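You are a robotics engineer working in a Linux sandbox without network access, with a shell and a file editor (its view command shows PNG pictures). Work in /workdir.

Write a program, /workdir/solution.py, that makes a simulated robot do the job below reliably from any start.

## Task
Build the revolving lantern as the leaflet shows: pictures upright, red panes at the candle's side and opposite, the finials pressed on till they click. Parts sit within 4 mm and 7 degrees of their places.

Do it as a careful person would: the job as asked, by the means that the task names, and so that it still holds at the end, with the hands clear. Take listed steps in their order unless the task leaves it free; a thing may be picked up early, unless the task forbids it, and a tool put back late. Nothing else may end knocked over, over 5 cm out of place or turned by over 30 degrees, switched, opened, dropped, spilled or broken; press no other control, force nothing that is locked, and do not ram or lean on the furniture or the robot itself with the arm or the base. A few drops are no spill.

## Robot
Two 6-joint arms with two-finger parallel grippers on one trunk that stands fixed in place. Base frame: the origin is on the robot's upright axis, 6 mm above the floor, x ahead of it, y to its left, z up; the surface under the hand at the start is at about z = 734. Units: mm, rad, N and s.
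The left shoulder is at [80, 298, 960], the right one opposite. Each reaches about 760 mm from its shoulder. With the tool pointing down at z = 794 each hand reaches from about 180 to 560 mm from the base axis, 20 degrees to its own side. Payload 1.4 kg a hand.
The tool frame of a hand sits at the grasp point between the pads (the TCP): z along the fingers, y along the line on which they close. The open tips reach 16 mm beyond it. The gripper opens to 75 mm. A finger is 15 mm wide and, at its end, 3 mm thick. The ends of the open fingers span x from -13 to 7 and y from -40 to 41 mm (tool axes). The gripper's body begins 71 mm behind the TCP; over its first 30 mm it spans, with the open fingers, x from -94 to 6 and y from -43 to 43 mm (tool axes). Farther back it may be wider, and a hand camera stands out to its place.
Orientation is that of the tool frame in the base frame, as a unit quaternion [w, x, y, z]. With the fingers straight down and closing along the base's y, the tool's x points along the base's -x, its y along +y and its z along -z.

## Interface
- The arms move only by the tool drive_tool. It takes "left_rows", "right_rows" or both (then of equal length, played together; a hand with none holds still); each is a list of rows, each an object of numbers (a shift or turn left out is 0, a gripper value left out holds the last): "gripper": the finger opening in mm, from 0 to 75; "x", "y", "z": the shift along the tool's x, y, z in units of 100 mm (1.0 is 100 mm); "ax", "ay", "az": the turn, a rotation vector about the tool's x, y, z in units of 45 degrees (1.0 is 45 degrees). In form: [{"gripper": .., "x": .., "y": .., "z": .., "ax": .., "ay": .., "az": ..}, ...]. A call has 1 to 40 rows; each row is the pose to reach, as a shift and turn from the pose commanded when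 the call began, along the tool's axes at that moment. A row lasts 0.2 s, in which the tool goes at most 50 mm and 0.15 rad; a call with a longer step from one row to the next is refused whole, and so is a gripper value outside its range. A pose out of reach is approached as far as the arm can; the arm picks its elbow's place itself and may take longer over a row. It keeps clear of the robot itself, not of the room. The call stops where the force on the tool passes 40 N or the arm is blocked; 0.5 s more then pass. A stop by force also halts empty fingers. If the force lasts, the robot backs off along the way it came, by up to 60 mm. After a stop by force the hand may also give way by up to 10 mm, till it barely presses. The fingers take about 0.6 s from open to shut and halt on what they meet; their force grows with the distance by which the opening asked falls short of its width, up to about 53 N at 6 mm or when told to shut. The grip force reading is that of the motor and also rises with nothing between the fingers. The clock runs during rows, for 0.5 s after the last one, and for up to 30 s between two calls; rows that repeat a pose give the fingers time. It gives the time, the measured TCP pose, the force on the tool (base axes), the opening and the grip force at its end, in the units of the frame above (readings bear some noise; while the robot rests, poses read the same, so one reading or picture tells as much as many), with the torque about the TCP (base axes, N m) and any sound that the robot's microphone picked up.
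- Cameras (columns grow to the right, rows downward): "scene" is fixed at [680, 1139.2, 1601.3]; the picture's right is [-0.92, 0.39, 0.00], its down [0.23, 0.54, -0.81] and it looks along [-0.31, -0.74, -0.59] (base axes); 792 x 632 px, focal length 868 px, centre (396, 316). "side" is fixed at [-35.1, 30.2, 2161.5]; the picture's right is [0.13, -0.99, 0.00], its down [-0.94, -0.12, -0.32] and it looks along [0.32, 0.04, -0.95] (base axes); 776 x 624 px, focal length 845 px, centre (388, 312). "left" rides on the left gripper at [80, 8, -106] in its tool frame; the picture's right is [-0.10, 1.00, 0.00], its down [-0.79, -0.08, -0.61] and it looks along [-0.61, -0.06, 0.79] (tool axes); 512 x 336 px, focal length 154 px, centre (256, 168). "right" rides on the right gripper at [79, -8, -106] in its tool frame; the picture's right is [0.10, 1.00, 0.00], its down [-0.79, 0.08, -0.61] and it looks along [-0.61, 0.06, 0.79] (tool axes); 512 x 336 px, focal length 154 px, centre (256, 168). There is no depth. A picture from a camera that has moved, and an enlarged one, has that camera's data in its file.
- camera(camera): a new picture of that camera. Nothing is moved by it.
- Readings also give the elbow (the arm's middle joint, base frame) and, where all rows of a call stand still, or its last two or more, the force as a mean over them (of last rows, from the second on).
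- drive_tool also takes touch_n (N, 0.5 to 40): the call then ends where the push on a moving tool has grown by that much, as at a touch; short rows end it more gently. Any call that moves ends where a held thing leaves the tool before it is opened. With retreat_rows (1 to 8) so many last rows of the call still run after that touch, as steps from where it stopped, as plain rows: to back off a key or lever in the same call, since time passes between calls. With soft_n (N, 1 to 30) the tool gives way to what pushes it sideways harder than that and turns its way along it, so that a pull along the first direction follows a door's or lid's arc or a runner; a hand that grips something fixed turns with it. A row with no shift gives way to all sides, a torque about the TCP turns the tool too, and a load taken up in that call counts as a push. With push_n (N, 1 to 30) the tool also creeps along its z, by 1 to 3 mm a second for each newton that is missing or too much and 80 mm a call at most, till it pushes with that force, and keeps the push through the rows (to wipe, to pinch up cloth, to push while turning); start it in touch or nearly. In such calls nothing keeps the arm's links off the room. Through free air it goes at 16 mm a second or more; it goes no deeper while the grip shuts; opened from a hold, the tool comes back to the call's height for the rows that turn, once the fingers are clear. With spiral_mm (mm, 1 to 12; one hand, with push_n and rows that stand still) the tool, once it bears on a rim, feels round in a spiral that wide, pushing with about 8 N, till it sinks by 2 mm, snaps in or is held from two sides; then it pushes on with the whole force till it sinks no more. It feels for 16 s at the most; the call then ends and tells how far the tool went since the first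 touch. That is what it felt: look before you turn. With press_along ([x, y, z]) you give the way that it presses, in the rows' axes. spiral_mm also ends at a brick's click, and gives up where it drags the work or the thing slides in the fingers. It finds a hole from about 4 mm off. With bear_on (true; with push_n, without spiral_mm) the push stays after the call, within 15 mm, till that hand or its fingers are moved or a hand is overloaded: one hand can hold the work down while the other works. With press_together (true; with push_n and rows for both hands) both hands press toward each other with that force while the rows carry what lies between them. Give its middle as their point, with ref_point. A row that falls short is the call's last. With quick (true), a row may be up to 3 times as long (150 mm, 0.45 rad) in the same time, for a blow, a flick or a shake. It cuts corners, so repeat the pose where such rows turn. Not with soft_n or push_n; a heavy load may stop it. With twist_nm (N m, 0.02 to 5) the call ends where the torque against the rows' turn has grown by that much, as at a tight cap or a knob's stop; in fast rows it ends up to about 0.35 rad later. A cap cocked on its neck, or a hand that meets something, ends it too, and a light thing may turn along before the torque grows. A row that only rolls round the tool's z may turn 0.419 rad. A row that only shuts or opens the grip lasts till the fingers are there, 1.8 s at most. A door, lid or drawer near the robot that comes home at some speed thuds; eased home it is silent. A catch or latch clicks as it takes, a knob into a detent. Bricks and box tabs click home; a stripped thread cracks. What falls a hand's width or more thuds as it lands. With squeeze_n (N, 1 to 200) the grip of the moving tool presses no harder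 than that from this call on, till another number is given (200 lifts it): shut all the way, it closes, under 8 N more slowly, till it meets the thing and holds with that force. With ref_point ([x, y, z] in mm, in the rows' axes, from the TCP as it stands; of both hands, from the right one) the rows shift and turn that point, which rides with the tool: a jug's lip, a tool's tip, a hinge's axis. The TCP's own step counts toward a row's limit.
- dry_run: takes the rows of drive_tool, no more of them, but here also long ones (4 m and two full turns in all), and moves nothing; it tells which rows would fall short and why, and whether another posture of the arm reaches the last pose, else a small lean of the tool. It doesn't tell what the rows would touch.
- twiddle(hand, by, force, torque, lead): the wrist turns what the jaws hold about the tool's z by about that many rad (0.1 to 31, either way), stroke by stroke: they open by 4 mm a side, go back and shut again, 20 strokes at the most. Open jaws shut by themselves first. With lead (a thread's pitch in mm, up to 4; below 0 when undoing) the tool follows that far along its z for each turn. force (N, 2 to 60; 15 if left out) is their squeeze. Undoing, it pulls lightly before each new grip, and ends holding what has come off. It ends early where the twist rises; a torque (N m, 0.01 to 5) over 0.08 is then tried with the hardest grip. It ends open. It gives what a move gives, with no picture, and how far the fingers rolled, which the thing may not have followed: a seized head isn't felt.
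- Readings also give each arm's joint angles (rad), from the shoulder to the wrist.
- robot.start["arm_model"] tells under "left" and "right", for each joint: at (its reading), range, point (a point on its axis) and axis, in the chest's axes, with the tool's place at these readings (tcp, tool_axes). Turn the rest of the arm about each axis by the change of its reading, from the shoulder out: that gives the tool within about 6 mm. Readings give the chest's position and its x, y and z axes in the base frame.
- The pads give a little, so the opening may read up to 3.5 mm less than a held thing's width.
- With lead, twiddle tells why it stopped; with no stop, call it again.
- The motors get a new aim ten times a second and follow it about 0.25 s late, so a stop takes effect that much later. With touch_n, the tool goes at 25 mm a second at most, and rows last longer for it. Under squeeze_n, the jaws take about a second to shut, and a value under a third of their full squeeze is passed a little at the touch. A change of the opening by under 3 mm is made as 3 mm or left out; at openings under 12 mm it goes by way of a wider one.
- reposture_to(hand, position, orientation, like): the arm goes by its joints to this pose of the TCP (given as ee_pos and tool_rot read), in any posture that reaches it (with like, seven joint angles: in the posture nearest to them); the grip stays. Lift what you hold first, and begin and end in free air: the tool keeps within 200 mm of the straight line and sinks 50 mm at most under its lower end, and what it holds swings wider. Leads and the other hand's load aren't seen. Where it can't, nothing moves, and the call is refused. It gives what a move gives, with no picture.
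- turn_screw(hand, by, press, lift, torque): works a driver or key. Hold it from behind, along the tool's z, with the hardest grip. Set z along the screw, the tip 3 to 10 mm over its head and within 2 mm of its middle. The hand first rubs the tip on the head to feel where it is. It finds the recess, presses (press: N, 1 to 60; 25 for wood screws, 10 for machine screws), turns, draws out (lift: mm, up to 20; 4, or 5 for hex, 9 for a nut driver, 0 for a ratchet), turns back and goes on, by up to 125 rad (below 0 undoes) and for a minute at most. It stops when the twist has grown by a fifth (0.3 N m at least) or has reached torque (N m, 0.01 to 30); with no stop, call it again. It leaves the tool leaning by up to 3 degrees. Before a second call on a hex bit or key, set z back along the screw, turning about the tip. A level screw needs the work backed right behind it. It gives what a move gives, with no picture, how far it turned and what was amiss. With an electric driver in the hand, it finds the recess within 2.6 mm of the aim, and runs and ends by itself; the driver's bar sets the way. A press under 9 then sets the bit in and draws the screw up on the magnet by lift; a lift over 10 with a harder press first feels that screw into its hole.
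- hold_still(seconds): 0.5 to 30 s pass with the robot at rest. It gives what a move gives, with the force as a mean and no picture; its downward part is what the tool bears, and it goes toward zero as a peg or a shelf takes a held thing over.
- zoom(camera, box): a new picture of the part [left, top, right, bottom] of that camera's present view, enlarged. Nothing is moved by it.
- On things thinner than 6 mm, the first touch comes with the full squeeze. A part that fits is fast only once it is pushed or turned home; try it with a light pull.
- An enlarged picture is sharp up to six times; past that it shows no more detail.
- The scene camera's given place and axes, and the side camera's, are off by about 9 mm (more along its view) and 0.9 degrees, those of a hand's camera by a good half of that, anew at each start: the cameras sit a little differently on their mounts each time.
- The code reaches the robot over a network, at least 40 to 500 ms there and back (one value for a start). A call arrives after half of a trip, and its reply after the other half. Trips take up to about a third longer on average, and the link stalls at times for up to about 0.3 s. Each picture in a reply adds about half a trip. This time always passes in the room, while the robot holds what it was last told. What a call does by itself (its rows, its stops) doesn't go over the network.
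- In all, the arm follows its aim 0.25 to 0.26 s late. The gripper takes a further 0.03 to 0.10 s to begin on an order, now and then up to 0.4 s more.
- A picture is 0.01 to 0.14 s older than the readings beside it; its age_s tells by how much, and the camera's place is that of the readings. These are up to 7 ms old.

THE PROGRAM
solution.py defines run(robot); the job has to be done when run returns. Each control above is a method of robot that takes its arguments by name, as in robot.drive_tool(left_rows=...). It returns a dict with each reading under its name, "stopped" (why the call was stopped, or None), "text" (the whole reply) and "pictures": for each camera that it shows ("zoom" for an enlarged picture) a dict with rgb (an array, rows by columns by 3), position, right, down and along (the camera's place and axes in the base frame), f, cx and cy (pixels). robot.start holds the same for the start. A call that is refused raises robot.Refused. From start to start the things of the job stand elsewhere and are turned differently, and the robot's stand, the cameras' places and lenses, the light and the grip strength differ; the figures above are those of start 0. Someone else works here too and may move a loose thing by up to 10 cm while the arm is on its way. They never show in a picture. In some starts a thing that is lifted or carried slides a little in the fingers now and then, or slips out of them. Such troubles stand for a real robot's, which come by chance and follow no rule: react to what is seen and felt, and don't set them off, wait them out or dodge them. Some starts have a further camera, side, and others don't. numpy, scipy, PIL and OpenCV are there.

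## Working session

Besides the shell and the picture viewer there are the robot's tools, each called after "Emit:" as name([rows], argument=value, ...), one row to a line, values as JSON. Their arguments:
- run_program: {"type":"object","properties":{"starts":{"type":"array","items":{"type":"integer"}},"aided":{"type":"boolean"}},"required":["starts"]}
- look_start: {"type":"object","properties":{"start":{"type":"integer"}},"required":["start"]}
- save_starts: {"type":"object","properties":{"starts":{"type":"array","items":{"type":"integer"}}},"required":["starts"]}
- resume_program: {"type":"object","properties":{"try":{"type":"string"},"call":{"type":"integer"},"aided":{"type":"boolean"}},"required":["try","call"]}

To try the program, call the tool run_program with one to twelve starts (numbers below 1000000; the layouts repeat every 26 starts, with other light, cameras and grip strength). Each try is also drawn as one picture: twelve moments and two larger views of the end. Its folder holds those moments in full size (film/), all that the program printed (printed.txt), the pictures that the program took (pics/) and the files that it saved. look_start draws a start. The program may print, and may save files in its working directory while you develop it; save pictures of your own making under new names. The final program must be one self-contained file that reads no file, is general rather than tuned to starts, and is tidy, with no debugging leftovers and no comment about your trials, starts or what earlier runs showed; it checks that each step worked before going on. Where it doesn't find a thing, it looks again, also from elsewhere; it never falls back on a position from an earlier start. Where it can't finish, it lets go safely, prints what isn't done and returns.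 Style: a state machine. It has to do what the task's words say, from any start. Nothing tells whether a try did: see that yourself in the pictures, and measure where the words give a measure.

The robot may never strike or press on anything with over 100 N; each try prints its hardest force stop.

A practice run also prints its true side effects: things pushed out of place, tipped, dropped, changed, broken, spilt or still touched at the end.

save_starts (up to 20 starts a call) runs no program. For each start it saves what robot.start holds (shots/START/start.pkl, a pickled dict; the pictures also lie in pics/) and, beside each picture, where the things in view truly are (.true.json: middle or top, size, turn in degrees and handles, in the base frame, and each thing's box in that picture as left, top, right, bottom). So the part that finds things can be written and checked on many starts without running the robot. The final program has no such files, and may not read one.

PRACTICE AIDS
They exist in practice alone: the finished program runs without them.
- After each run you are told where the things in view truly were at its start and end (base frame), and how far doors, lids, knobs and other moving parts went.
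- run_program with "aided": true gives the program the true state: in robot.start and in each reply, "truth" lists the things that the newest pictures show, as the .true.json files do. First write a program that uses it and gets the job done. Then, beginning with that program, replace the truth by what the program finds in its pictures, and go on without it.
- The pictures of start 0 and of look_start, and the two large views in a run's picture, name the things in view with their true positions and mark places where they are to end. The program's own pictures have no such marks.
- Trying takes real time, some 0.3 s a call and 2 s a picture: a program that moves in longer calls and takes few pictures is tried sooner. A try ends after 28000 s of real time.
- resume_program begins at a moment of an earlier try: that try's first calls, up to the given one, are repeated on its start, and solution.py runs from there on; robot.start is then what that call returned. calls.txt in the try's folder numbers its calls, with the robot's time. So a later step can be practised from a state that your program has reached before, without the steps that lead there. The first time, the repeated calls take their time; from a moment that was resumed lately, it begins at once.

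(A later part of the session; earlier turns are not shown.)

```bash
cd /workdir && cat src/40_shape.py src/45_parts.py
```

```text
# ---------------------------------------------------------------- shapes

class Shape:
    """A model: edges to fit, convex solids that hide things, and boxes to keep clear of."""

    STEP = 0.5

    def __init__(self):
        self.points, self.ways = np.zeros((0, 3)), np.zeros((0, 3))
        self.solids = np.zeros((0, 18, 4))
        self.cones = []
        self.corners = np.zeros((0, 3))
        self.boxes = np.zeros((0, 2, 3))
        self.probes = []

    def edge(self, a, b):
        points, ways = self.along(np.array(a, float), np.array(b, float))
        self.points, self.ways = np.vstack([self.points, points]), np.vstack([self.ways, ways])
        return self

    def along(self, a, b):
        count = max(1, int(norm(b - a) / self.STEP) - 1)
        return np.linspace(a, b, count + 2)[1:-1], np.tile(unit(b - a), (count, 1))

    def loop(self, corners):
        for a, b in zip(corners, np.roll(corners, 1, 0)):
            self.edge(a, b)
        return self

    def ring(self, x, y, z, radius):
        points = circle(radius, 0, int(2 * PI * radius / self.STEP))
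        self.points = np.vstack([self.points, points + [x, y, z]])
        self.ways = np.vstack([self.ways, np.cross(UP, points) / radius])
        return self

    def solid(self, corners):
        planes = np.unique(ConvexHull(corners).equations.round(5), axis=0)
        self.solids = np.concatenate([self.solids, np.resize(planes, (1, 18, 4))])
        self.corners = np.vstack([self.corners, corners])
        return self

    def block(self, x, y, half_x, half_y, low, high):
        foot, top = (rectangle(x, y, half_x, half_y, z) for z in (low, high))
        for a, b in zip(foot, top):
            self.edge(a, b)
        return self.loop(foot).loop(top).solid(np.vstack([foot, top]))

    def lathe(self, *profile, smooth=False):
        """A body of revolution about z, from (z, radius) pairs."""
        for z, radius in () if smooth else profile:
            self.ring(0, 0, z, radius)
        for (z0, r0), (z1, r1) in zip(profile, profile[1:]):
            if z1 > z0:
                self.solid(np.vstack([circle(r0, z0, 16), circle(r1, z1, 16)]))
                self.cones.append((z0, r0, z1, r1))
        return self

    def bulk(self, x, y, half_x, half_y, low, high):
        box = [[x, y, (low + high) / 2], [half_x, half_y, (high - low) / 2]]
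        self.boxes = np.concatenate([self.boxes, [box]])
        return self

    def looks(self, colour, points):
        """Says that a camera sees this colour in the direction of these points."""
        self.probes.append((colour, np.reshape(points, (-1, 3)).astype(float)))
        return self

    def middle(self):
        return (self.corners.min(0) + self.corners.max(0)) / 2

    def radius(self):
        return norm(self.corners - self.middle).max()

    def balls(self):
        """Balls (x, y, z, radius) that fill the boxes."""
        out = []
        for middle, half in self.boxes:
            radius = min(half.min(), 20)
            axes = [np.linspace(radius - h, h - radius, int((h - radius) / 8 + 1.9)) for h in half]
            out += [[*(middle + place), radius] for place in itertools.product(*axes)]
        return np.array(out)

    def edges(self, eye):
        """Points and directions of all edges, with the round bodies' outlines as seen from the eye."""
        parts = [(self.points, self.ways)]
        for z0, r0, z1, r1 in self.cones:
            cosine = (r0 + (r1 - r0) * (eye[2] - z0) / (z1 - z0)) / (norm(eye[:2]) + 1e-9)
            for side in (-1, 1) if abs(cosine) < 1 else ():
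                rim = turn("z", np.arctan2(eye[1], eye[0]) + side * np.arccos(cosine))
                parts.append(self.along(*apply(rim, [[r0, 0, z0], [r1, 0, z1]])))
        return [np.vstack(part) for part in zip(*parts)]

    def hides(self, eye, points, grow):
        """Which of the points lie behind the solids, grown by some mm."""
        hidden = behind_balls(eye, points, np.r_[self.middle, self.radius + 2][None])
        room = grow - self.solids[..., 3] - self.solids[..., :3] @ eye
        rate = np.einsum("nk,spk->nsp", points[hidden] - eye, self.solids[..., :3], optimize=True) + 1e-9
        t = room / rate
        hidden[hidden] = (np.where(rate < 0, t, 0).max(2) < np.where(rate > 0, t, 1).min(2)).any(1)
        return hidden


def rectangle(x, y, half_x, half_y, z):
    return np.array([[-1, -1, 0], [1, -1, 0], [1, 1, 0], [-1, 1, 0.0]]) * [half_x, half_y, 0] + [x, y, z]


def circle(radius, z, count):
    return apply(turn("z", np.arange(count) * 2 * PI / count), [radius, 0, z])


def behind_balls(eye, points, balls):
    rays, centres = points - eye, balls[:, :3] - eye
    reach = unit(rays) @ centres.T
    nearest = np.clip(reach, 0, norm(rays)[:, None])
    return (norm(centres) ** 2 - 2 * nearest * reach + nearest ** 2 < balls[:, 3] ** 2).any(1)


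# ---------------------------------------------------------------- the parts, each standing on z = 0

QUARTERS = turn("z", np.arange(4) * PI / 2)
CORNERS = apply(QUARTERS, [56, 56, 0])[:, :2]
WELL = (0, -30)


def around(radius, z=0.0, count=12):
    return circle(radius, z, count)


def round_rectangle(half_x, half_y, z):
    corners = rectangle(0, 0, half_x, half_y, z)
    return np.vstack(np.linspace(corners, np.roll(corners, 1, 0), 5)[:-1])


def on_axis(low, high, count):
    return np.outer(np.linspace(low, high, count), UP)


def base_shape():
    shape = Shape().block(0, 0, 76, 76, 0, 20).ring(*WELL, 20, 14.9).ring(0, 0, 20, 3.6).bulk(0, 0, 76, 76, 0, 20)
    for x, y in CORNERS:
        shape.loop(rectangle(x, y, 5.55, 5.55, 20))
    return shape.looks("red", round_rectangle(69, 69, 20)).looks("red", round_rectangle(25, 12, 20))


def frame_shape():
    shape = Shape()
    for x, y in CORNERS:
        shape.ring(x, y, 10, 4.2).ring(x, y, 0, 4.2)
    for half, z in itertools.product((44, 74), (0, 10)):
        shape.loop(rectangle(0, 0, half, half, z))
    for bar in (59, 0, 15, 74), (-59, 0, 15, 74), (0, 59, 74, 15), (0, -59, 74, 15):
        shape.solid(np.vstack([rectangle(*bar, 0), rectangle(*bar, 10)])).bulk(*bar, 0, 10)
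    return shape.looks("red", round_rectangle(67, 67, 10)).looks("red", round_rectangle(50, 50, 10)).looks(
        "grey", round_rectangle(28, 28, 0))


def post_shape():
    shape = Shape().block(0, 0, 5, 5, 0.3, 14).lathe((138, 3.5), (159.5, 3.5), (161, 2), smooth=True).ring(0, 0, 160.4, 2.8)
    for x, y in CORNERS / 10:
        shape.block(x, y, 3.3, 3.3, 14, 138)
    shape.solid(np.vstack([rectangle(0, 0, 5, 5, z) for z in (14, 138)]))
    return shape.bulk(0, 0, 9, 9, 0, 138).bulk(0, 0, 4, 4, 138, 161).looks("warm", on_axis(22, 134, 12))


def spindle_shape():
    shape = Shape().lathe((0.3, 2.6), (1.2, 3), (14, 3), (14, 9), (26, 9), (30, 3), (93, 3), (93, 6.5), (96, 6.5), (96, 3))
    shape.lathe((96, 3), (132.6, 3), (137, 1), smooth=True).ring(0, 0, 137, 1)
    return shape.bulk(0, 0, 9, 9, 0, 30).bulk(0, 0, 5, 5, 30, 137).looks("warm", on_axis(18, 130, 14))


def pane_shape():
    shape = Shape().block(0, 0, 50.6, 1.5, 0, 122).bulk(0, 0, 50.5, 1.5, 0, 122)
    for y in -1.5, 1.5:
        shape.loop(rectangle(0, 61, 43.9, 55.3, y)[:, [0, 2, 1]])
    return shape.looks("vivid", round_rectangle(40, 42, 0)[:, [0, 2, 1]] + 72 * UP)


def candle_shape():
    shape = Shape().lathe((0, 14), (30, 14)).lathe((30, 2), (34, 3.5), (46, 0.4), smooth=True)
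    shape.bulk(0, 0, 13, 13, 0, 30).bulk(0, 0, 3, 3, 30, 46)
    return shape.looks("warm", on_axis(32, 39, 3)).looks("grey", around(11, 22))


def wheel_shape():
    shape = Shape().lathe((0, 35.5), (40.7, 35.5)).lathe((40.7, 7.4), (66, 7.4)).ring(0, 0, 66, 3.6)
    shape.bulk(0, 0, 34, 34, 0, 43).bulk(0, 0, 7, 7, 43, 66)
    return shape.looks("red", on_axis(47, 61, 4)).looks("grey", around(28, 30)).looks("patterned", around(30, 38))


def finial_shape():
    shape = Shape().lathe((0, 9), (12, 9)).lathe((12, 9), (16, 9.5), (21, 7), (26, 2), smooth=True)
    shape.ring(0, 0, 0, 5).ring(0, 0, 26, 2).bulk(0, 0, 9, 9, 0, 25)
    return shape.looks("warm", [*around(5, 4, 4), *around(5, 15, 4), 21 * UP])


def post_rack_shape():
    shape = Shape().block(0, 0, 135, 25, 0, 22).bulk(0, 0, 135, 25, 0, 22)
    return shape.looks("wood", round_rectangle(128, 18, 22))


def pane_rack_shape():
    shape = Shape().block(0, 0, 60, 70, 0, 8).bulk(0, 0, 60, 70, 0, 8)
    for y in PANE_SLOTS:
        shape.block(0, y - 5.6, 45, 3.2, 8, 31.3).block(0, y + 5.6, 45, 3.2, 8, 31.3).bulk(0, y, 45, 9, 8, 31.3)
    return shape.looks("wood", round_rectangle(54, 64, 8))


def leaflet_shape():
    """The leaflet on its stand; its foot runs along y and it leans back toward +x."""
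    slope = np.array([0.53, 0, 0.848])

    def spots(ys, heights):
        return [[0, y, 0] + s * slope for y in ys for s in heights]

    shape = Shape().loop(spots([210], [0, 297]) + spots([-210], [297, 0]))
    shape.solid(spots([-210, 210], [0, 297]) + [[190, -210, 0], [190, 210, 0]])
    for y in range(-200, 201, 80):
        shape.edge(*spots([y], [10, 262]))
    for z in range(0, 250, 32):
        shape.bulk(95 + z * 0.31, 0, 95 - z * 0.31, 210, z, z + 30)
    columns = np.arange(-160, 161, 80)
    shape.looks("tinted", spots([*columns - 20, *columns + 20], [35, 70]))
    return shape.looks("grey", spots(columns + 12, [102, 143, 232])).looks("tinted", spots(columns - 16, [172]))


def finger_shape(side):
    """One finger in the tool's axes, with its pad in the plane y = 0."""
    mirror = np.array([1, side, 1])
    tip, knee, root = mirror * [[6, 2.9, 13.5], [6.1, 7.7, -13.7], [6.1, 25, -55]]
    pad = mirror * [[6, 0, 13.6], [-7.7, 0, 13], [-46, 1.2, -34.6], [-75, 2, -66], [6, 2, -66]]
    shape = Shape().edge(tip, knee).edge(knee, root).edge(pad[0], tip).edge(pad[0], pad[1]).edge(pad[1], pad[2])
    shape.solid([*pad[:3], pad[4], tip, knee, mirror * [-7.7, 2.5, 13]])
    return shape.solid([knee, root, [6, 0, -13.7], *pad[2:], mirror * [-75, 10, -66]])


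def outline_shape():
    """The room that the finished lantern will take."""
    return Shape().bulk(0, 0, 80, 80, 0, 146)


def trunk_shape():
    shape = Shape().block(0, 0, 160, 430, 770, 880).block(0, 0, 30, 30, 880, 1500)
    return shape.bulk(0, 0, 160, 430, 770, 880).bulk(0, 0, 35, 35, 880, 1500)


FINGERS = {side: finger_shape(side) for side in (-1, 1)}
POST_SLOTS = (-55, 0, 55, 110)
PANE_SLOTS = (-54, -18, 18, 54)
PANE_GROUND = np.array([[x, 0, z] for x in range(-36, 37, 8) for z in range(44, 109, 8) if abs(x) > 30 or z > 95])
```

```bash
cd /workdir && cat src/50_view.py src/55_scene.py | head -c 29900
```

```text
# ---------------------------------------------------------------- pictures

LEAST_DOUBT = np.diag(spread(0.02, 1e-4) ** 2)


def ramp(value, low, high):
    return np.clip((value - low) / (high - low), 0, 1)


class View:
    """One picture. Points are given in the camera's axes."""

    def __init__(self, picture, camera):
        self.camera, self.rgb, self.f = camera, picture["rgb"].astype(np.float32), picture["f"]
        self.centre = np.array([picture["cx"], picture["cy"]]) - 0.5
        self.size = np.array(self.rgb.shape[1::-1])
        self.light = cv2.GaussianBlur((self.rgb / 255) ** 2.2, (0, 0), 0.7)

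    def pixels(self, points):
        return points[..., :2] / np.maximum(points[..., 2:], 1) * self.f + self.centre

    def shows(self, points):
        pixels = self.pixels(points)
        return (points[..., 2] > 15) & (pixels > 2).all(-1) & (pixels < self.size - 3).all(-1)

    def at(self, image, points):
        u, v = np.moveaxis(np.clip(self.pixels(points) + 0.5, 0, self.size - 1).astype(int), -1, 0)
        return image[v, u]

    def colours(self):
        """How well each pixel fits each named colour, from 0 to 1."""
        even = cv2.GaussianBlur(self.rgb, (0, 0), 0.6) / self.camera.white.astype(np.float32)
        hue, chroma, value = np.moveaxis(cv2.cvtColor(even, cv2.COLOR_RGB2HSV), -1, 0)
        hue, chroma = wrap(hue, 360), chroma * value / (value + 0.04)
        tinted = ramp(chroma, 0.12, 0.26) * ramp(hue, -60, -45) * ramp(hue, 75, 62)
        contrast = cv2.morphologyEx(value, cv2.MORPH_GRADIENT, np.ones((int(self.f / 70) + 3,) * 2))
        return {"red": tinted * ramp(hue, 30, 18), "warm": tinted * ramp(hue, 8, 22), "wood": tinted * ramp(hue, -5, 8),
                "vivid": tinted * ramp(chroma, 0.25, 0.45), "grey": ramp(chroma, 0.3, 0.15),
                "patterned": ramp(contrast, 0.05, 0.2), "tinted": tinted}

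    def lines(self):
        """At half size, for eight directions: how clearly an edge with that normal runs near by."""
        small = cv2.pyrDown(self.rgb)
        gx, gy = (cv2.Sobel(small, -1, *order) / 8 for order in ((1, 0), (0, 1)))
        xx, xy, yy = (gx * gx).sum(2), (gx * gy).sum(2), (gy * gy).sum(2)
        maps = []
        for angle in np.arange(8) * PI / 4:
            facing = np.maximum((xx - yy) * np.cos(angle) + 2 * xy * np.sin(angle), 0) / (xx + yy + 8)
            edge = cv2.dilate((facing ** 2).astype(np.float32), np.ones((2, 2)))
            maps.append(cv2.GaussianBlur(edge, (0, 0), 1.0) - 0.7 * cv2.blur(edge, (25, 25)))
        return maps

    def normals(self, points, ways):
        along = unit(self.pixels(points + 0.1 * ways) - self.pixels(points))
        return along[:, ::-1] * [-1, 1]

    def crossings(self, pixels, normals, reach):
        """Where edges cross the normals, within reach pixels, and their strengths."""
        offsets = np.arange(-reach - 2, reach + 3.0)
        places = pixels[:, None] + offsets[:, None] * normals[:, None]
        aside = (normals[:, ::-1] * [-1.5, 1.5])[:, None]
        light = sum(cv2.remap(self.light, (places + k * aside).astype(np.float32), None, cv2.INTER_LINEAR,
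                              borderMode=cv2.BORDER_REPLICATE) for k in (-1, 0, 1)) / 3
        slope = norm(light[:, 2:] - light[:, :-2])
        before, peak, after = slope[:, :-2], slope[:, 1:-1], slope[:, 2:]
        grey = light ** (1 / 2.2) * 255
        strength = norm(grey[:, 3:-1] - grey[:, 1:-3]) / 2
        fine = np.clip((before - after) / 2 / np.minimum(before - 2 * peak + after, -1e-6), -0.5, 0.5)
        return offsets[2:-2] + fine, np.where((peak >= before) & (peak > after) & (strength > self.grain), strength, 0)

    def grain(self):
        grey = self.light[::4] ** (1 / 2.2) * 255
        return 0.6 + 1.6 * np.quantile(norm(grey[:, 2:] - grey[:, :-2]) / 2, 0.4)


class Camera(Node):
    """A camera on a hand, or a fixed one."""

    def __init__(self, robot, belief, name, arm=None):
        self.robot, self.name, self.arm = robot, name, arm
        picture = robot.start["pictures"][name]
        if arm:
            super().__init__(belief, arm.hand, arm.told_mount, spread([3.5, 3.5, 7], 0.006))
        else:
            super().__init__(belief, None, camera_pose(picture), spread([7, 7, 14], 0.012))
        self.whole = View(picture, self)
        self.white = np.ones(3)

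    def take(self, box=None):
        """A new picture, enlarged to the box if one is given."""
        if box is None:
            picture = self.robot.camera(camera=self.name)["pictures"][self.name]
        else:
            picture = self.robot.zoom(camera=self.name, box=box)["pictures"]["zoom"]
        if self.arm:
            self.arm.note_pose(camera_pose(picture) @ inv(self.arm.told_mount), self.arm.q, 0.0015)
        return View(picture, self)

    def take_of(self, places, margin):
        """A picture that holds the places (base frame), with margin mm around them."""
        points, size = apply(inv(self.world()), places), self.whole.size
        pixels = np.clip(self.whole.pixels(points), 0, size)
        pad = margin * self.whole.f / np.maximum(points[:, 2:], 40)
        low, high = np.maximum((pixels - pad).min(0), 0), np.minimum((pixels + pad).max(0), size)
        half = size * np.clip(((high - low) / size).max(), 1 / 6, 1) / 2
        middle = np.clip((low + high) / 2, half, size - half)
        return self.take([int(round(x)) for x in np.r_[middle - half, middle + half]])


class Match:
    """The pose at which rigidly joined shapes best fit a picture, near an expected pose.

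    bodies are (shape, pose) pairs in the group's own axes; screen tells which points (camera axes)
    other things hide; cov is the covariance of the expected pose, as a step in its own axes.
    """

    def __init__(self, view, bodies, screen, expected, cov):
        self.view, self.bodies, self.screen, self.expected = view, bodies, screen, expected
        self.cov = cov + LEAST_DOUBT
        self.pose, self.support, self.surprise, self.information = expected, 0.0, 0.0, np.zeros((6, 6))
        points, ways = self.outline(expected)
        self.count = len(points)
        if self.count >= 12:
            fits = [self.refine(*start) for start in self.starts(points, ways)]
            self.support, self.surprise, self.pose, self.information = max(fits, key=lambda f: f[0] - f[1] / 300)

    def outline(self, T):
        """Visible edge points, some pixels apart, and their directions."""
        view, eye, points, ways = self.view, inv(T)[:3, 3], [], []
        for shape, X in self.bodies:
            stride = max(1, int(2.5 * apply(T @ X, shape.middle)[2] / view.f / Shape.STEP))
            p, w = (part[::stride] for part in shape.edges(apply(inv(X), eye)))
            points.append(apply(X, p))
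            ways.append(w @ X[:3, :3].T)
        points, ways = np.vstack(points), np.vstack(ways)
        seen = apply(T, points)
        steps = norm(view.pixels(seen + ways @ T[:3, :3].T) - view.pixels(seen)) * seen[:, 2] / view.f
        kept = view.shows(seen) & (np.diff(np.cumsum(np.clip(steps, 0, 2)) // 2, prepend=0) > 0)
        for shape, X in self.bodies:
            kept[kept] = ~shape.hides(apply(inv(X), eye), apply(inv(X), points[kept]), -0.12)
        unscreened = kept.sum()
        kept[kept] = ~self.screen(seen[kept])
        self.share = kept.sum() / max(unscreened, 1)
        return points[kept], ways[kept]

    def probes(self, T):
        """The visible colour probes, as (colour, points) pairs."""
        for shape, X in self.bodies:
            for colour, points in shape.probes:
                seen = apply(T @ X, points)
                kept = self.view.shows(seen) & ~self.screen(seen)
                if kept.sum() >= 2:
                    yield colour, apply(X, points[kept])

    def colour(self):
        """How well the colours agree at the found pose."""
        return np.mean([self.view.at(self.view.colours[colour], apply(self.pose, points)).mean()
                        for colour, points in self.probes(self.pose)] or [1.0])

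    def rates(self, T, points, directions):
        """Pixels that the points move in the picture's directions, for each part of a step."""
        seen = apply(T, points)
        rows = np.c_[directions, -(directions * seen[:, :2]).sum(1) / seen[:, 2]] * self.view.f / seen[:, 2:] @ T[:3, :3]
        return np.c_[rows, np.cross(points, rows)]

    def starts(self, points, ways):
        """Poses to refine: likely ones, each slid over the picture to where it fits best."""
        view, T, cov = self.view, self.expected, self.cov
        J = self.rates(T, points, view.normals(apply(T, points), ways @ T[:3, :3].T))
        doubt = np.sqrt(((J @ cov) * J).sum(1).mean())
        if doubt < 2.5:
            return [(T, 2 + 2.5 * doubt)]
        middle = points.mean(0)
        sliding = self.rates(T, np.array([middle, middle]), np.eye(2))
        slide_cov = sliding @ cov @ sliding.T + np.eye(2)
        gain = cov @ sliding.T @ np.linalg.inv(slide_cov)
        steps = np.random.default_rng(0).normal(size=(30, 6)) @ np.linalg.cholesky(cov).T
        steps = np.vstack([np.zeros(6), 1.2 * (steps - steps @ (gain @ sliding).T)])
        rest = np.sqrt(np.mean((steps @ J.T) ** 2))
        radius = int(min(2 * np.sqrt(np.trace(slide_cov)) + 2, 90))
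        slides = np.stack(np.meshgrid(*[2.0 * np.arange(-radius, radius + 1)] * 2), -1)
        unlikely = ((slides @ np.linalg.inv(slide_cov)) * slides).sum(-1) / 250
        few, probes, found = slice(0, None, len(points) // 250 + 1), list(self.probes(T)), []
        lines = [np.pad(image, radius) for image in view.lines]
        colours = {name: np.pad(view.colours[name][::2, ::2], radius, mode="edge") for name, _ in probes}

        def mean(images, seen):
            cells = (np.clip(view.pixels(seen), 0, view.size - 2) / 2 + 0.5).astype(int)
            return sum(image[v:v + 2 * radius + 1, u:u + 2 * radius + 1] for image, (u, v) in zip(images, cells)) / len(cells)

        for step in steps[:int(1 + rest ** 2 / 2)]:
            X = T @ from_step(step)
            seen = apply(X, points[few])
            normals = view.normals(seen, ways[few] @ X[:3, :3].T)
            score = mean([lines[round(np.arctan2(y, x) * 8 / PI) % 8] for x, y in normals], seen) - unlikely
            score += sum(mean(itertools.repeat(colours[name]), apply(X, p)) for name, p in probes) * 0.3 / max(1, len(probes))
            wanted = view.pixels(apply(X, middle)) + slides.reshape(-1, 2)[score.argmax()]
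            for _ in range(3):
                step = step + gain @ (wanted - view.pixels(apply(T @ from_step(step), middle)))
            found.append((score.max(), T @ from_step(step)))
        return [(X, np.clip(4 + rest, 5, 12)) for _, X in sorted(found, key=lambda f: -f[0])[:3]]

    def refine(self, T, reach):
        """Draws the outline onto the nearest edges: (support, surprise, pose, information)."""
        view, prior = self.view, np.linalg.inv(self.cov)
        for turn_number, reach in enumerate([*np.geomspace(reach, 2.5, int(2 + reach / 2.5)), 2.5]):
            if turn_number % 2 == 0:
                points, ways = self.outline(T)
            if len(points) < 12:
                return 0.0, 0.0, T, np.zeros((6, 6))
            seen = apply(T, points)
            normals = view.normals(seen, ways @ T[:3, :3].T)
            offsets, strengths = view.crossings(view.pixels(seen), normals, int(reach))
            J, gone, step = self.rates(T, points, normals), to_step(inv(self.expected) @ T), np.zeros(6)
            for width in reach * np.array([0.7, 0.5, 0.35]):
                votes = strengths / (strengths + 5) * np.exp(-0.5 * ((offsets - (J @ step)[:, None]) / width) ** 2)
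                best = np.arange(len(points)), votes.argmax(1)
                variance = (width ** 2 / 3 + (0.1 * view.f / seen[:, 2]) ** 2) * (2 + len(points) / 30)
                weighted = J.T * votes[best] / variance
                information = weighted @ J
                step = np.linalg.solve(information + prior, weighted @ offsets[best] - prior @ gone)
            T = T @ from_step(step)
        slack = 0.8 + 0.2 * view.f / seen[:, 2:]
        hits = np.where(np.abs(offsets - (J @ step)[:, None]) < slack, ramp(strengths, 0, 2.5 * view.grain), 0).max(1)
        gone = to_step(inv(self.expected) @ T)
        return hits.sum() / max(len(hits), 0.6 * self.count), gone @ prior @ gone, T, information


# ---------------------------------------------------------------- the scene

def turned(count, span=2 * PI, first=0.0):
    return turn("z", first + np.arange(count) * span / count)


def lying(count, middle, radius, degrees):
    """Poses of a long thing on its side, with that height of its axis over the origin."""
    return turned(count) @ shift(z=radius) @ turn("y", np.radians(degrees)) @ shift(z=-middle)


NUDGED = spread([10, 10, 0.1], [0.002, 0.002, 0.12])      # how a thing may have been pushed on the table
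SLID = spread([5, 0.5, 5], [0.03, 0.12, 0.03])            # how it may have slid in the fingers, in the tool's axes
UNSEATED = spread(3, 0.05)                                # how it may sit wrong in its seat


class Thing(Node):
    """A part or a rack. rests are the poses in which it may lie on the table."""

    def __init__(self, belief, name, shape, rests=None):
        super().__init__(belief, None, pose(), np.zeros(6))
        self.name, self.shape, self.rests, self.lost = name, shape, rests, True

    def known(self):
        return not self.lost and (not isinstance(self.parent, Thing) or self.parent.known())

    def rides_on(self, other):
        return self is other or not self.lost and isinstance(self.parent, Thing) and self.parent.rides_on(other)

    def put(self, parent, world, sigma, axes=None):
        super().put(parent, world, sigma, axes)
        self.lost = False

    def middle(self):
        return apply(self.world(), self.shape.middle)

    def corners(self):
        return apply(self.world(), self.shape.corners)

    def gap(self, balls):
        """The least distance to the balls."""
        back, (middles, halves) = inv(self.world()), np.moveaxis(self.shape.boxes, 1, 0)
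        centres = balls[..., :3] @ back[:3, :3].T + back[:3, 3]
        return (norm(np.maximum(np.abs(centres[..., None, :] - middles) - halves, 0)).min(-1) - balls[..., 3]).min(-1)


class Scene:
    """All that is known of the robot and the things, and the ways to learn more from pictures."""

    def __init__(self, robot):
        self.belief = belief = Belief()
        self.arms = [Arm(robot, belief, side) for side in ("left", "right")]
        self.table = Node(belief, None, shift(z=740), spread([0, 0, 10], [0.001, 0.001, 0]))
        for arm, other in zip(self.arms, self.arms[::-1]):
            arm.camera, arm.other = Camera(robot, belief, arm.side, arm), other
        self.fixed = [Camera(robot, belief, name) for name in ("side", "scene") if name in robot.start["pictures"]]

        self.things = []
        self.trunk = self.add("trunk", trunk_shape())
        self.trunk.lost = False
        self.outline = self.add("outline", outline_shape())
        self.base = self.add("base", base_shape(), turned(36))
        self.frame = self.add("top frame", frame_shape(), turned(9, PI / 2))
        self.leaflet = self.add("leaflet", leaflet_shape(), turned(32, 2.4, -1.2))
        self.post_rack = self.add("post rack", post_rack_shape(), turned(72))
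        self.pane_rack = self.add("pane rack", pane_rack_shape(), turned(20, PI, -PI))
        self.wheel = self.add("vane wheel", wheel_shape(), turned(1))
        self.finials = [self.add("finial", finial_shape(), np.array([pose(), *lying(12, 12, 9.4, 88.2)])) for _ in CORNERS]
        self.candle = self.add("candle", candle_shape(), np.array([pose(), *lying(12, 18, 14, 90)]))
        self.spindle = self.add("spindle", spindle_shape(), lying(72, 68, 7.5, 92))
        self.posts = [self.add("post", post_shape(), lying(72, 80, 9, 90)) for _ in POST_SLOTS]
        self.panes = [self.add("pane", pane_shape(), turned(18, PI) @ shift(0, 61, 1.5) @ turn("x", PI / 2))
                      for _ in PANE_SLOTS]
        for part, x in zip([self.spindle, *self.posts], (-110, *POST_SLOTS)):
            part.put(self.post_rack, shift(x, 0, 8), spread([0.5, 0.5, 0.2], [0.003, 0.003, 0.02]))
        for pane, y in zip(self.panes, PANE_SLOTS):
            pane.put(self.pane_rack, shift(0, y, 8) @ turn("x", -0.032 * np.sign(y)),
                     spread([1, 0.4, 0.2], [0.015, 0.002, 0.006]))

    def add(self, *description):
        self.things.append(Thing(self.belief, *description))
        return self.things[-1]

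    def known(self):
        return [thing for thing in self.things if thing.known()]

    def family(self, thing):
        return [other for other in self.things if other.rides_on(thing)]

    def table_z(self):
        return apply(self.table.world(), [400, 0, 0])[2]

    def screen(self, camera, but=()):
        """A function that tells which points (camera axes) the robot or the things hide."""
        back = inv(camera.world())
        bodies = [(thing.shape, thing.world()) for thing in self.known() if thing not in but]
        bodies += [(shape, arm.tool() @ X) for arm in self.arms if arm.hand not in but for shape, X in arm.fingers()]
        bodies = [(shape, inv(back @ T)) for shape, T in bodies]
        balls = np.vstack([arm.body_balls(arm.q)[:-len(CAMERA_BALLS) if arm is camera.arm else None] for arm in self.arms])
        balls = moved(back, balls) - [0, 0, 0, 3]

        def hidden(points):
            out = behind_balls(np.zeros(3), points, balls)
            for shape, T in bodies:
                out |= shape.hides(T[:3, 3], apply(T, points), 0.4)
            return out
        return hidden

    def coupling(self, view, node):
        """How the belief's errors move a node before the camera, as steps in its own axes."""
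        return adjoint(inv(node.world())) @ (node.motion() - view.camera.motion())

    def match(self, view, node, group=None, bodies=None):
        group = group or [node]
        bodies = bodies or [(thing.shape, inv(node.world()) @ thing.world()) for thing in group]
        A, expected = self.coupling(view, node), inv(view.camera.world()) @ node.world()
        return Match(view, bodies, self.screen(view.camera, group), expected, A @ self.belief.cov @ A.T)

    def accept(self, match, node, trust=1.0):
        """The Kalman update for a match."""
        belief, A = self.belief, self.coupling(match.view, node)
        cross = belief.cov @ A.T
        cov, values, step = A @ cross + LEAST_DOUBT, belief.values(), np.zeros(len(cross))
        for _ in range(3):
            missing = to_step(inv(node.world()) @ match.view.camera.world() @ match.pose)
            step += cross @ np.linalg.solve(cov, missing)
            belief.set(values, step)
        jump = to_step(inv(match.expected) @ match.pose)
        bent = np.diag(spread(0.03 * norm(jump[:3]), 0.05 * norm(jump[3:])) ** 2)
        information = trust * match.information
        belief.cov -= cross @ np.linalg.solve(np.eye(6) + information @ (cov + bent), information) @ cross.T
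        belief.cov = (belief.cov + belief.cov.T) / 2

    def look(self, camera, things, places=None, margin=25):
        """Updates the things from one enlarged picture, by default of all of them; tells which it found."""
        view = camera.take_of(np.vstack([thing.corners() for thing in things]) if places is None else places, margin)
        return [self.observe(view, thing) for thing in things]

    def observe(self, view, thing):
        """Whether a thing is about where it is believed to be; None if the picture doesn't show that place."""
        match, cov = self.match(view, thing), self.belief.cov.copy()
        if match.count < 20:
            return None
        if match.support < 0.7 or match.surprise > 16:
            self.unsettle(thing)
            again = self.match(view, thing)
            if again.support > max(0.5, match.support + (0.08 if match.surprise < 16 else -0.02)):
                match = again
            else:
                self.belief.cov = cov
        found = bool(match.support > 0.45 and match.surprise < 25)
        if found:
            self.accept(match, thing, ramp(match.support, 0.4, 0.75) ** 2)
        return found

    def unsettle(self, thing, share=1.0):
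        """Allows for a thing having shifted on what carries it."""
        if thing.parent is self.table:
            thing.doubt(share * NUDGED)
        elif isinstance(thing.parent, Thing):
            thing.doubt(share * UNSEATED)
        else:
            thing.doubt(share * SLID, thing.parent.world())

    def check_table(self):
        """Marks as lost what a fixed camera shows to be gone from its place on the table."""
        camera = self.fixed[0]
        things = [thing for thing in self.known() if thing.parent is self.table and thing is not self.leaflet]
        overview = camera.take_of(np.vstack([thing.corners() for thing in things]), 10)

        def gone(view, thing, least):
            match = self.match(view, thing, self.family(thing))
            return match.count >= least and match.share > 0.5 and min(match.support, match.colour() + 0.1) < 0.45

        for thing in things:
            thing.lost = gone(overview, thing, 12) and gone(camera.take_of(thing.corners(), 30), thing, 30)
        if any(thing.lost for thing in things):
            raise Trouble("something on the table has been moved")

    def redness(self, view, pane):
        """How red the visible spots on a pane's ground are."""
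        T = inv(view.camera.world()) @ pane.world()
        spots = apply(T, PANE_GROUND)
        seen = view.shows(spots) & ~self.screen(view.camera, [pane])(spots) & (np.abs(unit(spots) @ T[:3, 1]) > 0.3)
        return view.at(view.colours["red"], spots[seen])

    def look_at_fingers(self, arm):
        """The fingers' edges tell how the camera sits on the hand."""
        tips = np.vstack([apply(arm.tool() @ X, shape.points) for shape, X in arm.fingers()])
        match = self.match(arm.camera.take_of(tips, 10), arm.hand, bodies=arm.fingers())
        if match.support > 0.5:
            self.accept(match, arm.hand, 0.05)

    def balance(self, view):
        """Takes the table's colour for the camera's white."""
        x, y = grid(np.arange(230, 650, 10), np.arange(-450, 450, 10))
        spots = apply(inv(view.camera.world()) @ self.table.world(), np.c_[x, y, 0 * x])
        colours = view.at(view.rgb, spots[view.shows(spots) & ~self.screen(view.camera)(spots)]) + 1
        if len(colours) > 50:
            view.camera.white = np.median(colours[colours.min(1) >= np.quantile(colours.min(1), 0.4)], axis=0)

    def guesses(self, view, thing):
        """Places on the table where the colours suit the thing, best first, each with likely poses."""
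        to_camera = inv(view.camera.world()) @ self.table.world()
        v, u = grid(np.arange(1, view.size[1], 3), np.arange(1, view.size[0], 3))
        rays = np.c_[(np.c_[u, v] - view.centre) / view.f, np.ones(len(u))]
        depth = to_camera[:3, 3] @ to_camera[:3, 2] / np.minimum(rays @ to_camera[:3, 2], -0.05)
        taken = self.screen(view.camera)(rays * depth[:, None]).reshape(len(np.unique(v)), -1).astype(np.uint8)
        taken = cv2.resize(cv2.dilate(taken, np.ones((3, 3))), view.size, interpolation=cv2.INTER_NEAREST)
        taken[[0, -1]] = taken[:, [0, -1]] = 1
        maps = {name: np.where(taken, 0.6 if name == "grey" else 0.35, image) for name, image in view.colours.items()}

        probes = [(colour, apply(inv(thing.world()) @ part.world(), points))
                  for part in self.family(thing) for colour, points in part.shape.probes]
        step = np.clip(thing.shape.radius / 22, 2, 9)
        x, y = grid(np.arange(140, 900, step), np.arange(-700, 760, step))
        places, found = np.c_[x, y, 0 * x], []
        origins = apply(to_camera, places)
        for index, rest in enumerate(thing.rests):
            body = apply(rest, thing.shape.corners)
            outward = around(1, 0, 16)
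            rim = outward * ((body @ outward.T).max(0)[:, None] + 9 + step) + UP * body[:, 2].mean()
            alive, score = np.flatnonzero(view.shows(origins)), 1.0
            for colour, points in [(c, apply(rest, p)) for c, p in probes] + [("grey", rim)]:
                value = view.at(maps[colour], origins[alive, None] + points @ to_camera[:3, :3].T).mean(1)
                kept = value > (0.15 if points is rim else 0.38)
                alive, score = alive[kept], (score * value)[kept]
            found.append(np.c_[score, places[alive, :2], np.full(len(alive), index)])
        found = np.vstack(found)
        found = found[np.argsort(-found[:, 0])]
        while len(found):
            near = norm(found[:, 1:3] - found[0, 1:3]) < max(16, 0.4 * thing.shape.radius)
            best = [found[near & (found[:, 3] == index)] for index in dict.fromkeys(found[near, 3])][:13]
            yield [shift(*rows[rows[:, 0] > 0.95 * rows[0, 0], 1:3].mean(0)) @ thing.rests[int(rows[0, 3])] for rows in best]
            found = found[~near]

    def find(self, view, thing):
        """Looks for a lost thing in a picture, and checks each likely place in an enlarged one."""
        guesses = itertools.islice(self.guesses(view, thing), 3)
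        return any(self.identify(view.camera, thing, self.table.world() @ np.array(poses)) for poses in guesses)

    def identify(self, camera, thing, poses):
        """Tries poses at one place on the table. The thing is lost if none of them fits."""
        family, doubt = self.family(thing), spread([6, 6, 0.1], [0.002, 0.002, min(0.2, 7 / thing.shape.radius)])
        thing.put(self.table, poses[0], doubt)
        view, matches = camera.take_of(np.vstack([part.corners() for part in family]), 20), []
        for T in poses[:13 if thing.shape.radius < 110 and len(family) == 1 else 4]:
            thing.put(self.table, T, doubt, shift(*apply(T, thing.shape.middle)))
            matches.append((self.match(view, thing, family), T))
        match, T = max(matches, key=lambda m: m[0].support)
        thing.put(self.table, T, doubt * [30, 30, 1, 1, 1, 3], shift(*apply(T, thing.shape.middle)))
        thing.lost = not self.believable(match, thing)
        if not thing.lost:
            self.accept(match, thing, 0.001 if thing is self.leaflet else 0.3)
        return not thing.lost

    def believable(self, match, thing):
        middle = apply(match.view.camera.world() @ match.pose, thing.shape.middle)
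        apart = min(norm(middle - other.middle()) for other in self.known() if not other.rides_on(thing))
        least = {"leaflet": 0.25, "finial": 0.68}.get(thing.name, 0.55)
        return match.support > least and match.colour() > 0.55 and match.count > 25 and apart > 15
```

```bash
cd /workdir && cat src/60_plan.py
```

```text
# ---------------------------------------------------------------- planning

def grips_at(places, headings, leans, best_lean):
    """Tool poses for all combinations of the places, headings and leans (degrees), and their costs."""
    index, heading, lean = grid(np.arange(len(places)), headings, np.radians(leans))
    return pose(None, np.array(places)[index]) @ pointing(heading, lean), 3 * (lean - np.radians(best_lean)) ** 2 + 0.3 * (index > 0)


ALL_WAYS = np.arange(24) * PI / 12
SQUARE_WAYS = np.arange(4) * PI / 2
FINGER_EDGE = np.array([[6, 0, 15], [-7.5, 0, 15], [-46, 0, -34]])
HOVER = 22.0        # a part is brought this far over its seat's rim before it is lowered


@dataclasses.dataclass(eq=False)
class Handling:
    """How a thing is taken: the width between the pads, the gap to leave, the way to lift, tool poses on it."""
    width: float
    gap: float
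    lift: float
    grips: np.ndarray
    costs: np.ndarray


def low_grips(thing, height):
    """Grips with the fingertips at that height of a thing's axis, and clear of what it rests on."""
    world = thing.world()
    heading, most = np.arctan2(world[1, 2], world[0, 2]), 25 if isinstance(thing.parent, Thing) else 49
    ways = ([heading, heading + PI], range(-32, 49, 8)) if tilt_of(world) > 0.8 else (ALL_WAYS, range(0, most, 8))
    grips, costs = grips_at([apply(world, height * UP)], *ways, 15)
    grips = grips @ shift(z=-10)
    short = thing.corners()[:, 2].min() + 2 - apply(grips, FINGER_EDGE)[..., 2].min(1)
    return inv(world) @ shift(z=np.maximum(short, 0)) @ grips, costs / 2


def handling(thing):
    """The ways to take a thing as it now stands or lies."""
    lying = tilt_of(thing.world()) > 0.8
    if thing.name == "finial":
        return Handling(18.5, 20, 45, *low_grips(thing, 12 if lying else 9))
    if thing.name == "post":
        upright = grips_at([116 * UP, 128 * UP], SQUARE_WAYS, range(-30, 76, 7), 30)
        return Handling(18, 26, 45, *(low_grips(thing, 105) if lying else upright))
    if thing.name == "spindle":
        upright = grips_at([116 * UP], ALL_WAYS, range(0, 76, 10), 30)
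        return Handling(6, 26, 45, *(low_grips(thing, 70) if lying else upright))
    if thing.name == "candle":
        upright = grips_at([28 * UP], ALL_WAYS, range(0, 46, 9), 20)
        return Handling(28, 24, 45, *(low_grips(thing, 21) if lying else upright))
    if thing.name == "vane wheel":
        return Handling(14.8, 26, 45, *grips_at([63.5 * UP], ALL_WAYS, range(0, 61, 6), 30))
    if thing.name == "pane":
        places = [[x, 0, 112] for x in (0, -20, 20)]
        return Handling(3, 20, 55, *grips_at(places, SQUARE_WAYS[::2], range(-30, 61, 10), 20))
    if thing.name == "top frame":
        grips, costs = grips_at([[0, 59, 17]], SQUARE_WAYS[::2], range(-20, 41, 10), 20)
        return Handling(30, 22, 45, (QUARTERS[:, None] @ grips).reshape(-1, 4, 4), np.tile(costs, 4))
    if thing.name == "pane rack":
        places = [[x, y, 32] for x in (-20, -46) for y in (PANE_SLOTS[0], PANE_SLOTS[-1])]
        grips, costs = grips_at(places, [0], (10, 25, 40, 50, 54), 30)
        return Handling(17.6, 17, 30, (QUARTERS[::2, None] @ grips).reshape(-1, 4, 4), np.tile(costs, 2))
    grips, costs = grips_at([[0, -59, 12.5]], SQUARE_WAYS[::2], (0, 10, 20, 30), 10)
    return Handling(33, 15, 35, grips @ shift(3, 0, -14), costs)


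def hooking(thing):
    """The ways to put shut fingertips into the base's well, or one finger behind an outer pane in the rack."""
    if thing.name == "base":
        grips, costs = grips_at([[*WELL, 11]], ALL_WAYS, (15, 25, 35), 25)
        return Handling(0, 0, 25, grips @ shift(z=-16), costs)
    grips, costs = grips_at([[-39, -35, 42]], [0.15, 0.3, 0.45, 0.6, 0.75], (48, 54, 60), 54)
    costs += 3 * (grips[:, 1, 2] / grips[:, 0, 2]) ** 2
    grips, mirror = grips @ shift(0, -16, -16), np.diag([1, -1, 1, 1])
    grips = QUARTERS[::2, None] @ np.vstack([grips, mirror @ grips @ mirror])
    return Handling(0, 32, 25, grips.reshape(-1, 4, 4), np.tile(costs, 4))


@dataclasses.dataclass(eq=False)
class Seat:
    """A place for a thing, carried by a node. The poses where() @ turns will all do, each at its cost."""
    name: str
    on: Node
    where: typing.Callable
    turns: np.ndarray
    costs: typing.Any = 0.0
    depth: float = 0.0      # how far the part goes in
    tip: float = 0.0        # the height on the part of what goes in first
    spare: float = 0.0      # the last of the way, which the fingers can't go
    part: Thing = None
    unsnapped: bool = False     # a snap fit that has yet to click

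    def goals(self):
        return shift(z=self.spare) @ self.where() @ self.turns

    def holds(self, part):
        """Whether a part sits here well within what the job allows, or ready to be snapped on."""
        off, proud = inv(self.where()) @ part.world(), 5 * self.unsnapped
        x, y, z = apply(off, part.shape.middle) - part.shape.middle
        return np.hypot(x, y) < 3.2 and -3.2 < z < 3.2 + proud and tilt_of(off) < 0.11 + proud / 40


@dataclasses.dataclass(eq=False)
class Transfer:
    """An arm, its grip on a thing, and the turn in which it brings the thing to a seat."""
    cost: float
    arm: Arm
    thing: Thing
    how: Handling
    grip: np.ndarray
    turn: np.ndarray


def cheapest(transfers):
    return min(filter(None, transfers), key=lambda transfer: transfer.cost, default=None)


@contextlib.contextmanager
def imagined(arm, q):
    real, arm.calibration.q = arm.q, q
    try:
        yield
    finally:
        arm.calibration.q = real


@contextlib.contextmanager
def supposed(things, there):
    """Plans as if the things were there, or as if they were not."""
    real = [thing.lost for thing in things]
    for thing in things:
        thing.lost = not there
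    try:
        yield
    finally:
        for thing, lost in zip(things, real):
            thing.lost = lost


def ball_gap(a, b):
    return (norm(a[..., :, None, :3] - b[..., None, :, :3]) - a[..., :, None, 3] - b[..., None, :, 3]).min((-1, -2))


class Planner:
    """Chooses grips, ways and viewpoints that the arms reach without touching anything."""

    def __init__(self, scene):
        self.scene = scene
        self.random = np.random.default_rng(1)

    def gap(self, balls, but=(), floors=(), table=0.0):
        """The least distance from the balls to things and table. The table and the floors count as that much lower."""
        least = (balls[..., 2] - balls[..., 3]).min(-1) - self.scene.table_z() + table
        for thing in self.scene.known():
            if thing not in but:
                least = np.minimum(least, thing.gap(balls) + table * (thing in floors))
        return least

    def clearance(self, arm, q, opening, load=None, gripped=(), beside=()):
        """The room (mm) around the arm. load is a thing and its pose in the tool's axes.

        The fingers may touch the things in gripped, and the load those in beside.
        """
        scene, body, fingers = self.scene, arm.body_balls(q), arm.finger_balls(q, opening)
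        upper, carried = len(LINK_BALLS[1]), scene.family(load[0]) if load else []
        hand = np.concatenate([body[..., -len(CAMERA_BALLS) - len(LINK_BALLS[6]):, :], fingers[..., ::4, :]], -2)
        gaps = [self.gap(body[..., upper:, :], carried, table=4), ball_gap(hand, body[..., :upper + 4, :]) + 8,
                self.gap(fingers, [*carried, *gripped], (scene.base, scene.frame), 12)]
        if load:
            balls = moved(arm.tool(q) @ load[1], load[0].shape.balls)
            gaps += [self.gap(balls, [*carried, *beside], table=15), ball_gap(balls, body[..., :upper, :])]
        return np.min(gaps, 0)

    def all_balls(self, arm, q, load=None):
        parts = [arm.body_balls(q), arm.finger_balls(q, arm.opening)[..., ::2, :]]
        return np.concatenate(parts + ([moved(arm.tool(q) @ load[1], load[0].shape.balls)] if load else []), -2)

    def way(self, arm, goal, opening, margin=18.0):
        """Corners, as joint angles, of a short free way to the goal."""
        load = arm.held and (arm.held, arm.held.value)
        other, ends = self.all_balls(arm.other, arm.other.q), np.array([arm.q, goal])

        def room(q):
            return np.minimum(self.clearance(arm, q, opening, load), ball_gap(self.all_balls(arm, q, load), other) - 15)

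        raised, inside = arm.joints((shift(z=[40, 80, 140, 200])[:, None] @ arm.tool(ends)).reshape(-1, 4, 4))
        others = ends[0] + self.random.uniform(-0.1, 1.1, (160, 1)) * (ends[1] - ends[0])
        others += self.random.normal(size=(160, 6)) * 0.15 + self.random.uniform(size=(160, 2)) @ [
            [0, -0.9, 0.6, 0.1, 0, 0], [0, 0, -0.6, 0.3, 0, 0]]
        nodes = np.vstack([raised[inside > 0.05], np.clip(others, arm.linkage.low + 0.15, arm.linkage.high - 0.15)])
        nodes = np.vstack([ends, nodes[room(nodes) > margin + 8]])
        levers, at_ends = np.array([400, 400, 330, 220, 170, 110]), room(ends)
        lengths = norm((nodes[:, None] - nodes) * levers) + 40
        for _ in range(250):
            before, route = dijkstra(lengths, indices=1, return_predecessors=True)[1], [0]
            while before[route[-1]] >= 0:
                route.append(before[route[-1]])
            if route[-1] != 1:
                break
            for a, b in zip(route, route[1:]):
                leg = np.linspace(nodes[a], nodes[b], int(lengths[a, b] / 14))
                needed = (at_ends - 2 + 0.12 * norm((leg[:, None] - ends) * levers)).min(1)
                if (room(leg) < np.minimum(margin, needed)).any():
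                    lengths[a, b] = lengths[b, a] = 0
                    break
            else:
                return nodes[route[1:]]
        raise Trouble(f"the {arm.side} arm has no free way")

    @staticmethod
    def strain(arm, tools, rise):
        """Joint angles at the tool poses and above them, and a cost for being near the arm's limits."""
        q, inside = arm.joints(shift(z=np.linspace(0, rise, 3))[:, None] @ tools)
        cost = 4 * ramp(inside, 0.35, 0) ** 2 + 2 * ramp(q[..., 2], 1.0, 0.2) ** 2 + 0.5 * q[..., 4] ** 2 + 0.1 * q[..., 5] ** 2
        cost += 6 * ramp(tools[..., 2, 2], -0.55, 0)
        return q, np.where((inside > 0.08) & (np.abs(q[..., 4]) < 1.3), cost, np.inf).max(0)

    @staticmethod
    def crowding(clearance):
        return np.where(clearance > 3, 5 * ramp(clearance, 14, 2) ** 2, np.inf)

    def grip_costs(self, arm, thing, how):
        """The cost of taking a thing by each of its grips; infinite where the arm can't."""
        q, costs = self.strain(arm, thing.world() @ how.grips, how.lift)
        usable = np.flatnonzero(np.isfinite(costs))
        if len(usable):
            room = self.clearance(arm, q[:, usable], how.width + how.gap, gripped=[thing]).min(0)
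            costs[usable] += how.costs[usable] + self.crowding(room) + self.random.uniform(0, 0.1, len(usable))
        return costs

    def delivery(self, arm, thing, how, costs, seat):
        """The best of an arm's grips and a seat's turns for lowering a thing into it, if any will do."""
        grip, goal = grid(np.flatnonzero(np.isfinite(costs)), np.arange(len(seat.turns)))
        if len(grip) == 0:
            return None
        q, total = self.strain(arm, seat.goals()[goal] @ how.grips[grip], seat.depth + HOVER)
        total += costs[grip] + np.broadcast_to(seat.costs, len(seat.turns))[goal]
        order, best = np.argsort(total)[:min(1500, np.isfinite(total).sum())], None
        for first in range(0, len(order), 60):
            batch = order[first:first + 60]
            if best and total[batch[0]] > best.cost - 0.3:
                break
            load = thing, inv(how.grips[grip[batch]])
            room = self.clearance(arm, q[:, batch], how.width + 14, load, beside=self.scene.family(seat.on)).min(0)
            cost = total[batch] + self.crowding(room)
            if np.isfinite(cost.min()):
                k = batch[cost.argmin()]
                best = cheapest([best, Transfer(cost.min(), arm, thing, how, how.grips[grip[k]], seat.turns[goal[k]])])
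        return best

    def transfer(self, thing, seat):
        """The best way to take a thing from where it is to a seat, if there is one."""
        how = handling(thing)
        return cheapest(self.delivery(arm, thing, how, self.grip_costs(arm, thing, how), seat) for arm in self.scene.arms)

    def onward(self, arm, seat):
        """The best way to bring what an arm holds to a seat, if there is one."""
        how = Handling(arm.opening, 0, 0, inv(arm.held.value)[None], np.zeros(1))
        return self.delivery(arm, arm.held, how, how.costs, seat)

    def prospects(self, thing, poses, seat):
        """For each pose to which a thing might be shifted: what it would cost to bring it on to the seat."""
        how, best = handling(thing), np.full(len(poses), np.inf)
        for arm, k in itertools.product(self.scene.arms, self.random.permutation(len(how.grips))[:45]):
            plan = self.delivery(arm, thing, how, np.where(np.arange(len(how.grips)) == k, how.costs, np.inf), seat)
            if plan:
                q, cost = self.strain(arm, poses @ plan.grip, how.lift)
                better = np.flatnonzero(plan.cost + cost < best)
                if len(better) and thing.parent is self.scene.table:
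                    with supposed([thing], there=False):
                        cost[better] += self.crowding(self.clearance(arm, q[0, better], how.width + how.gap) - 2)
                best = np.minimum(best, plan.cost + cost)
        return best

    def viewpoint(self, arm, points, but=(), across=None, busy=None, distance=260, roll=0.8, margin=30):
        """Joint angles from which the arm's camera sees the points.

        It looks across the given direction, and keeps away from the other arm's postures in busy.
        """
        low, high = np.transpose([[-1.5, 1.5], [-0.7, 1.1], [0.7, 2.4], [-0.2, 1.2], [-0.7, 0.7], [-roll, roll]])
        q = self.random.uniform(low, high, (6000, 6))
        q[:, 3] = PI - q[:, 1:4].sum(1)
        q = q[((q > arm.linkage.low + 0.1) & (q < arm.linkage.high - 0.1)).all(1)]
        if across is not None:
            q[0] = arm.q
        eyes, whole = arm.tool(q) @ arm.camera.value, arm.camera.whole
        target = apply(inv(eyes), points.mean(0))
        sight = unit(points.mean(0) - eyes[:, :3, 3])
        cost = np.log(norm(target) / distance) ** 2 * 6 + 0.25 * norm(q - arm.q) * (across is not None)
        cost += 20 * ramp((np.abs(whole.pixels(target) - whole.centre) / whole.size).max(1), 0.3, 0.5) ** 2
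        if across is None:
            cost += 4 * ramp(sight[:, 2], -0.6, 0) + self.random.uniform(0, 2, len(q))
        else:
            cost += 5 * (unit(sight[:, :2]) @ unit(across[:2])) ** 4 + 6 * (sight[:, 2] + 0.45) ** 2
        busy, best = np.array([arm.other.q] if busy is None else [*busy, arm.other.q]), (np.inf, None)
        others = [self.all_balls(arm.other, at) + [0, 0, 0, 20] for at in busy] + [np.c_[points, np.full(len(points), 30)]]
        for batch in np.split(np.argsort(cost)[:1500], 15):
            if cost[batch[0]] > best[0] - 1:
                break
            balls = self.all_balls(arm, q[batch])
            room = np.min([ball_gap(balls, other) for other in others] + [self.clearance(arm, q[batch], 75)], 0)
            for k in batch[room > margin][:25]:
                with imagined(arm, q[k]), imagined(arm.other, busy[0]):
                    seen = apply(inv(arm.camera.world()), points)
                    hidden = ~whole.shows(seen) | self.scene.screen(arm.camera, but)(seen)
                best = min(best, (cost[k] + 8 * hidden.mean(), k))
        if best[1] is None:
            raise Trouble(f"the {arm.side} camera has no place to look from")
        return q[best[1]]
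```

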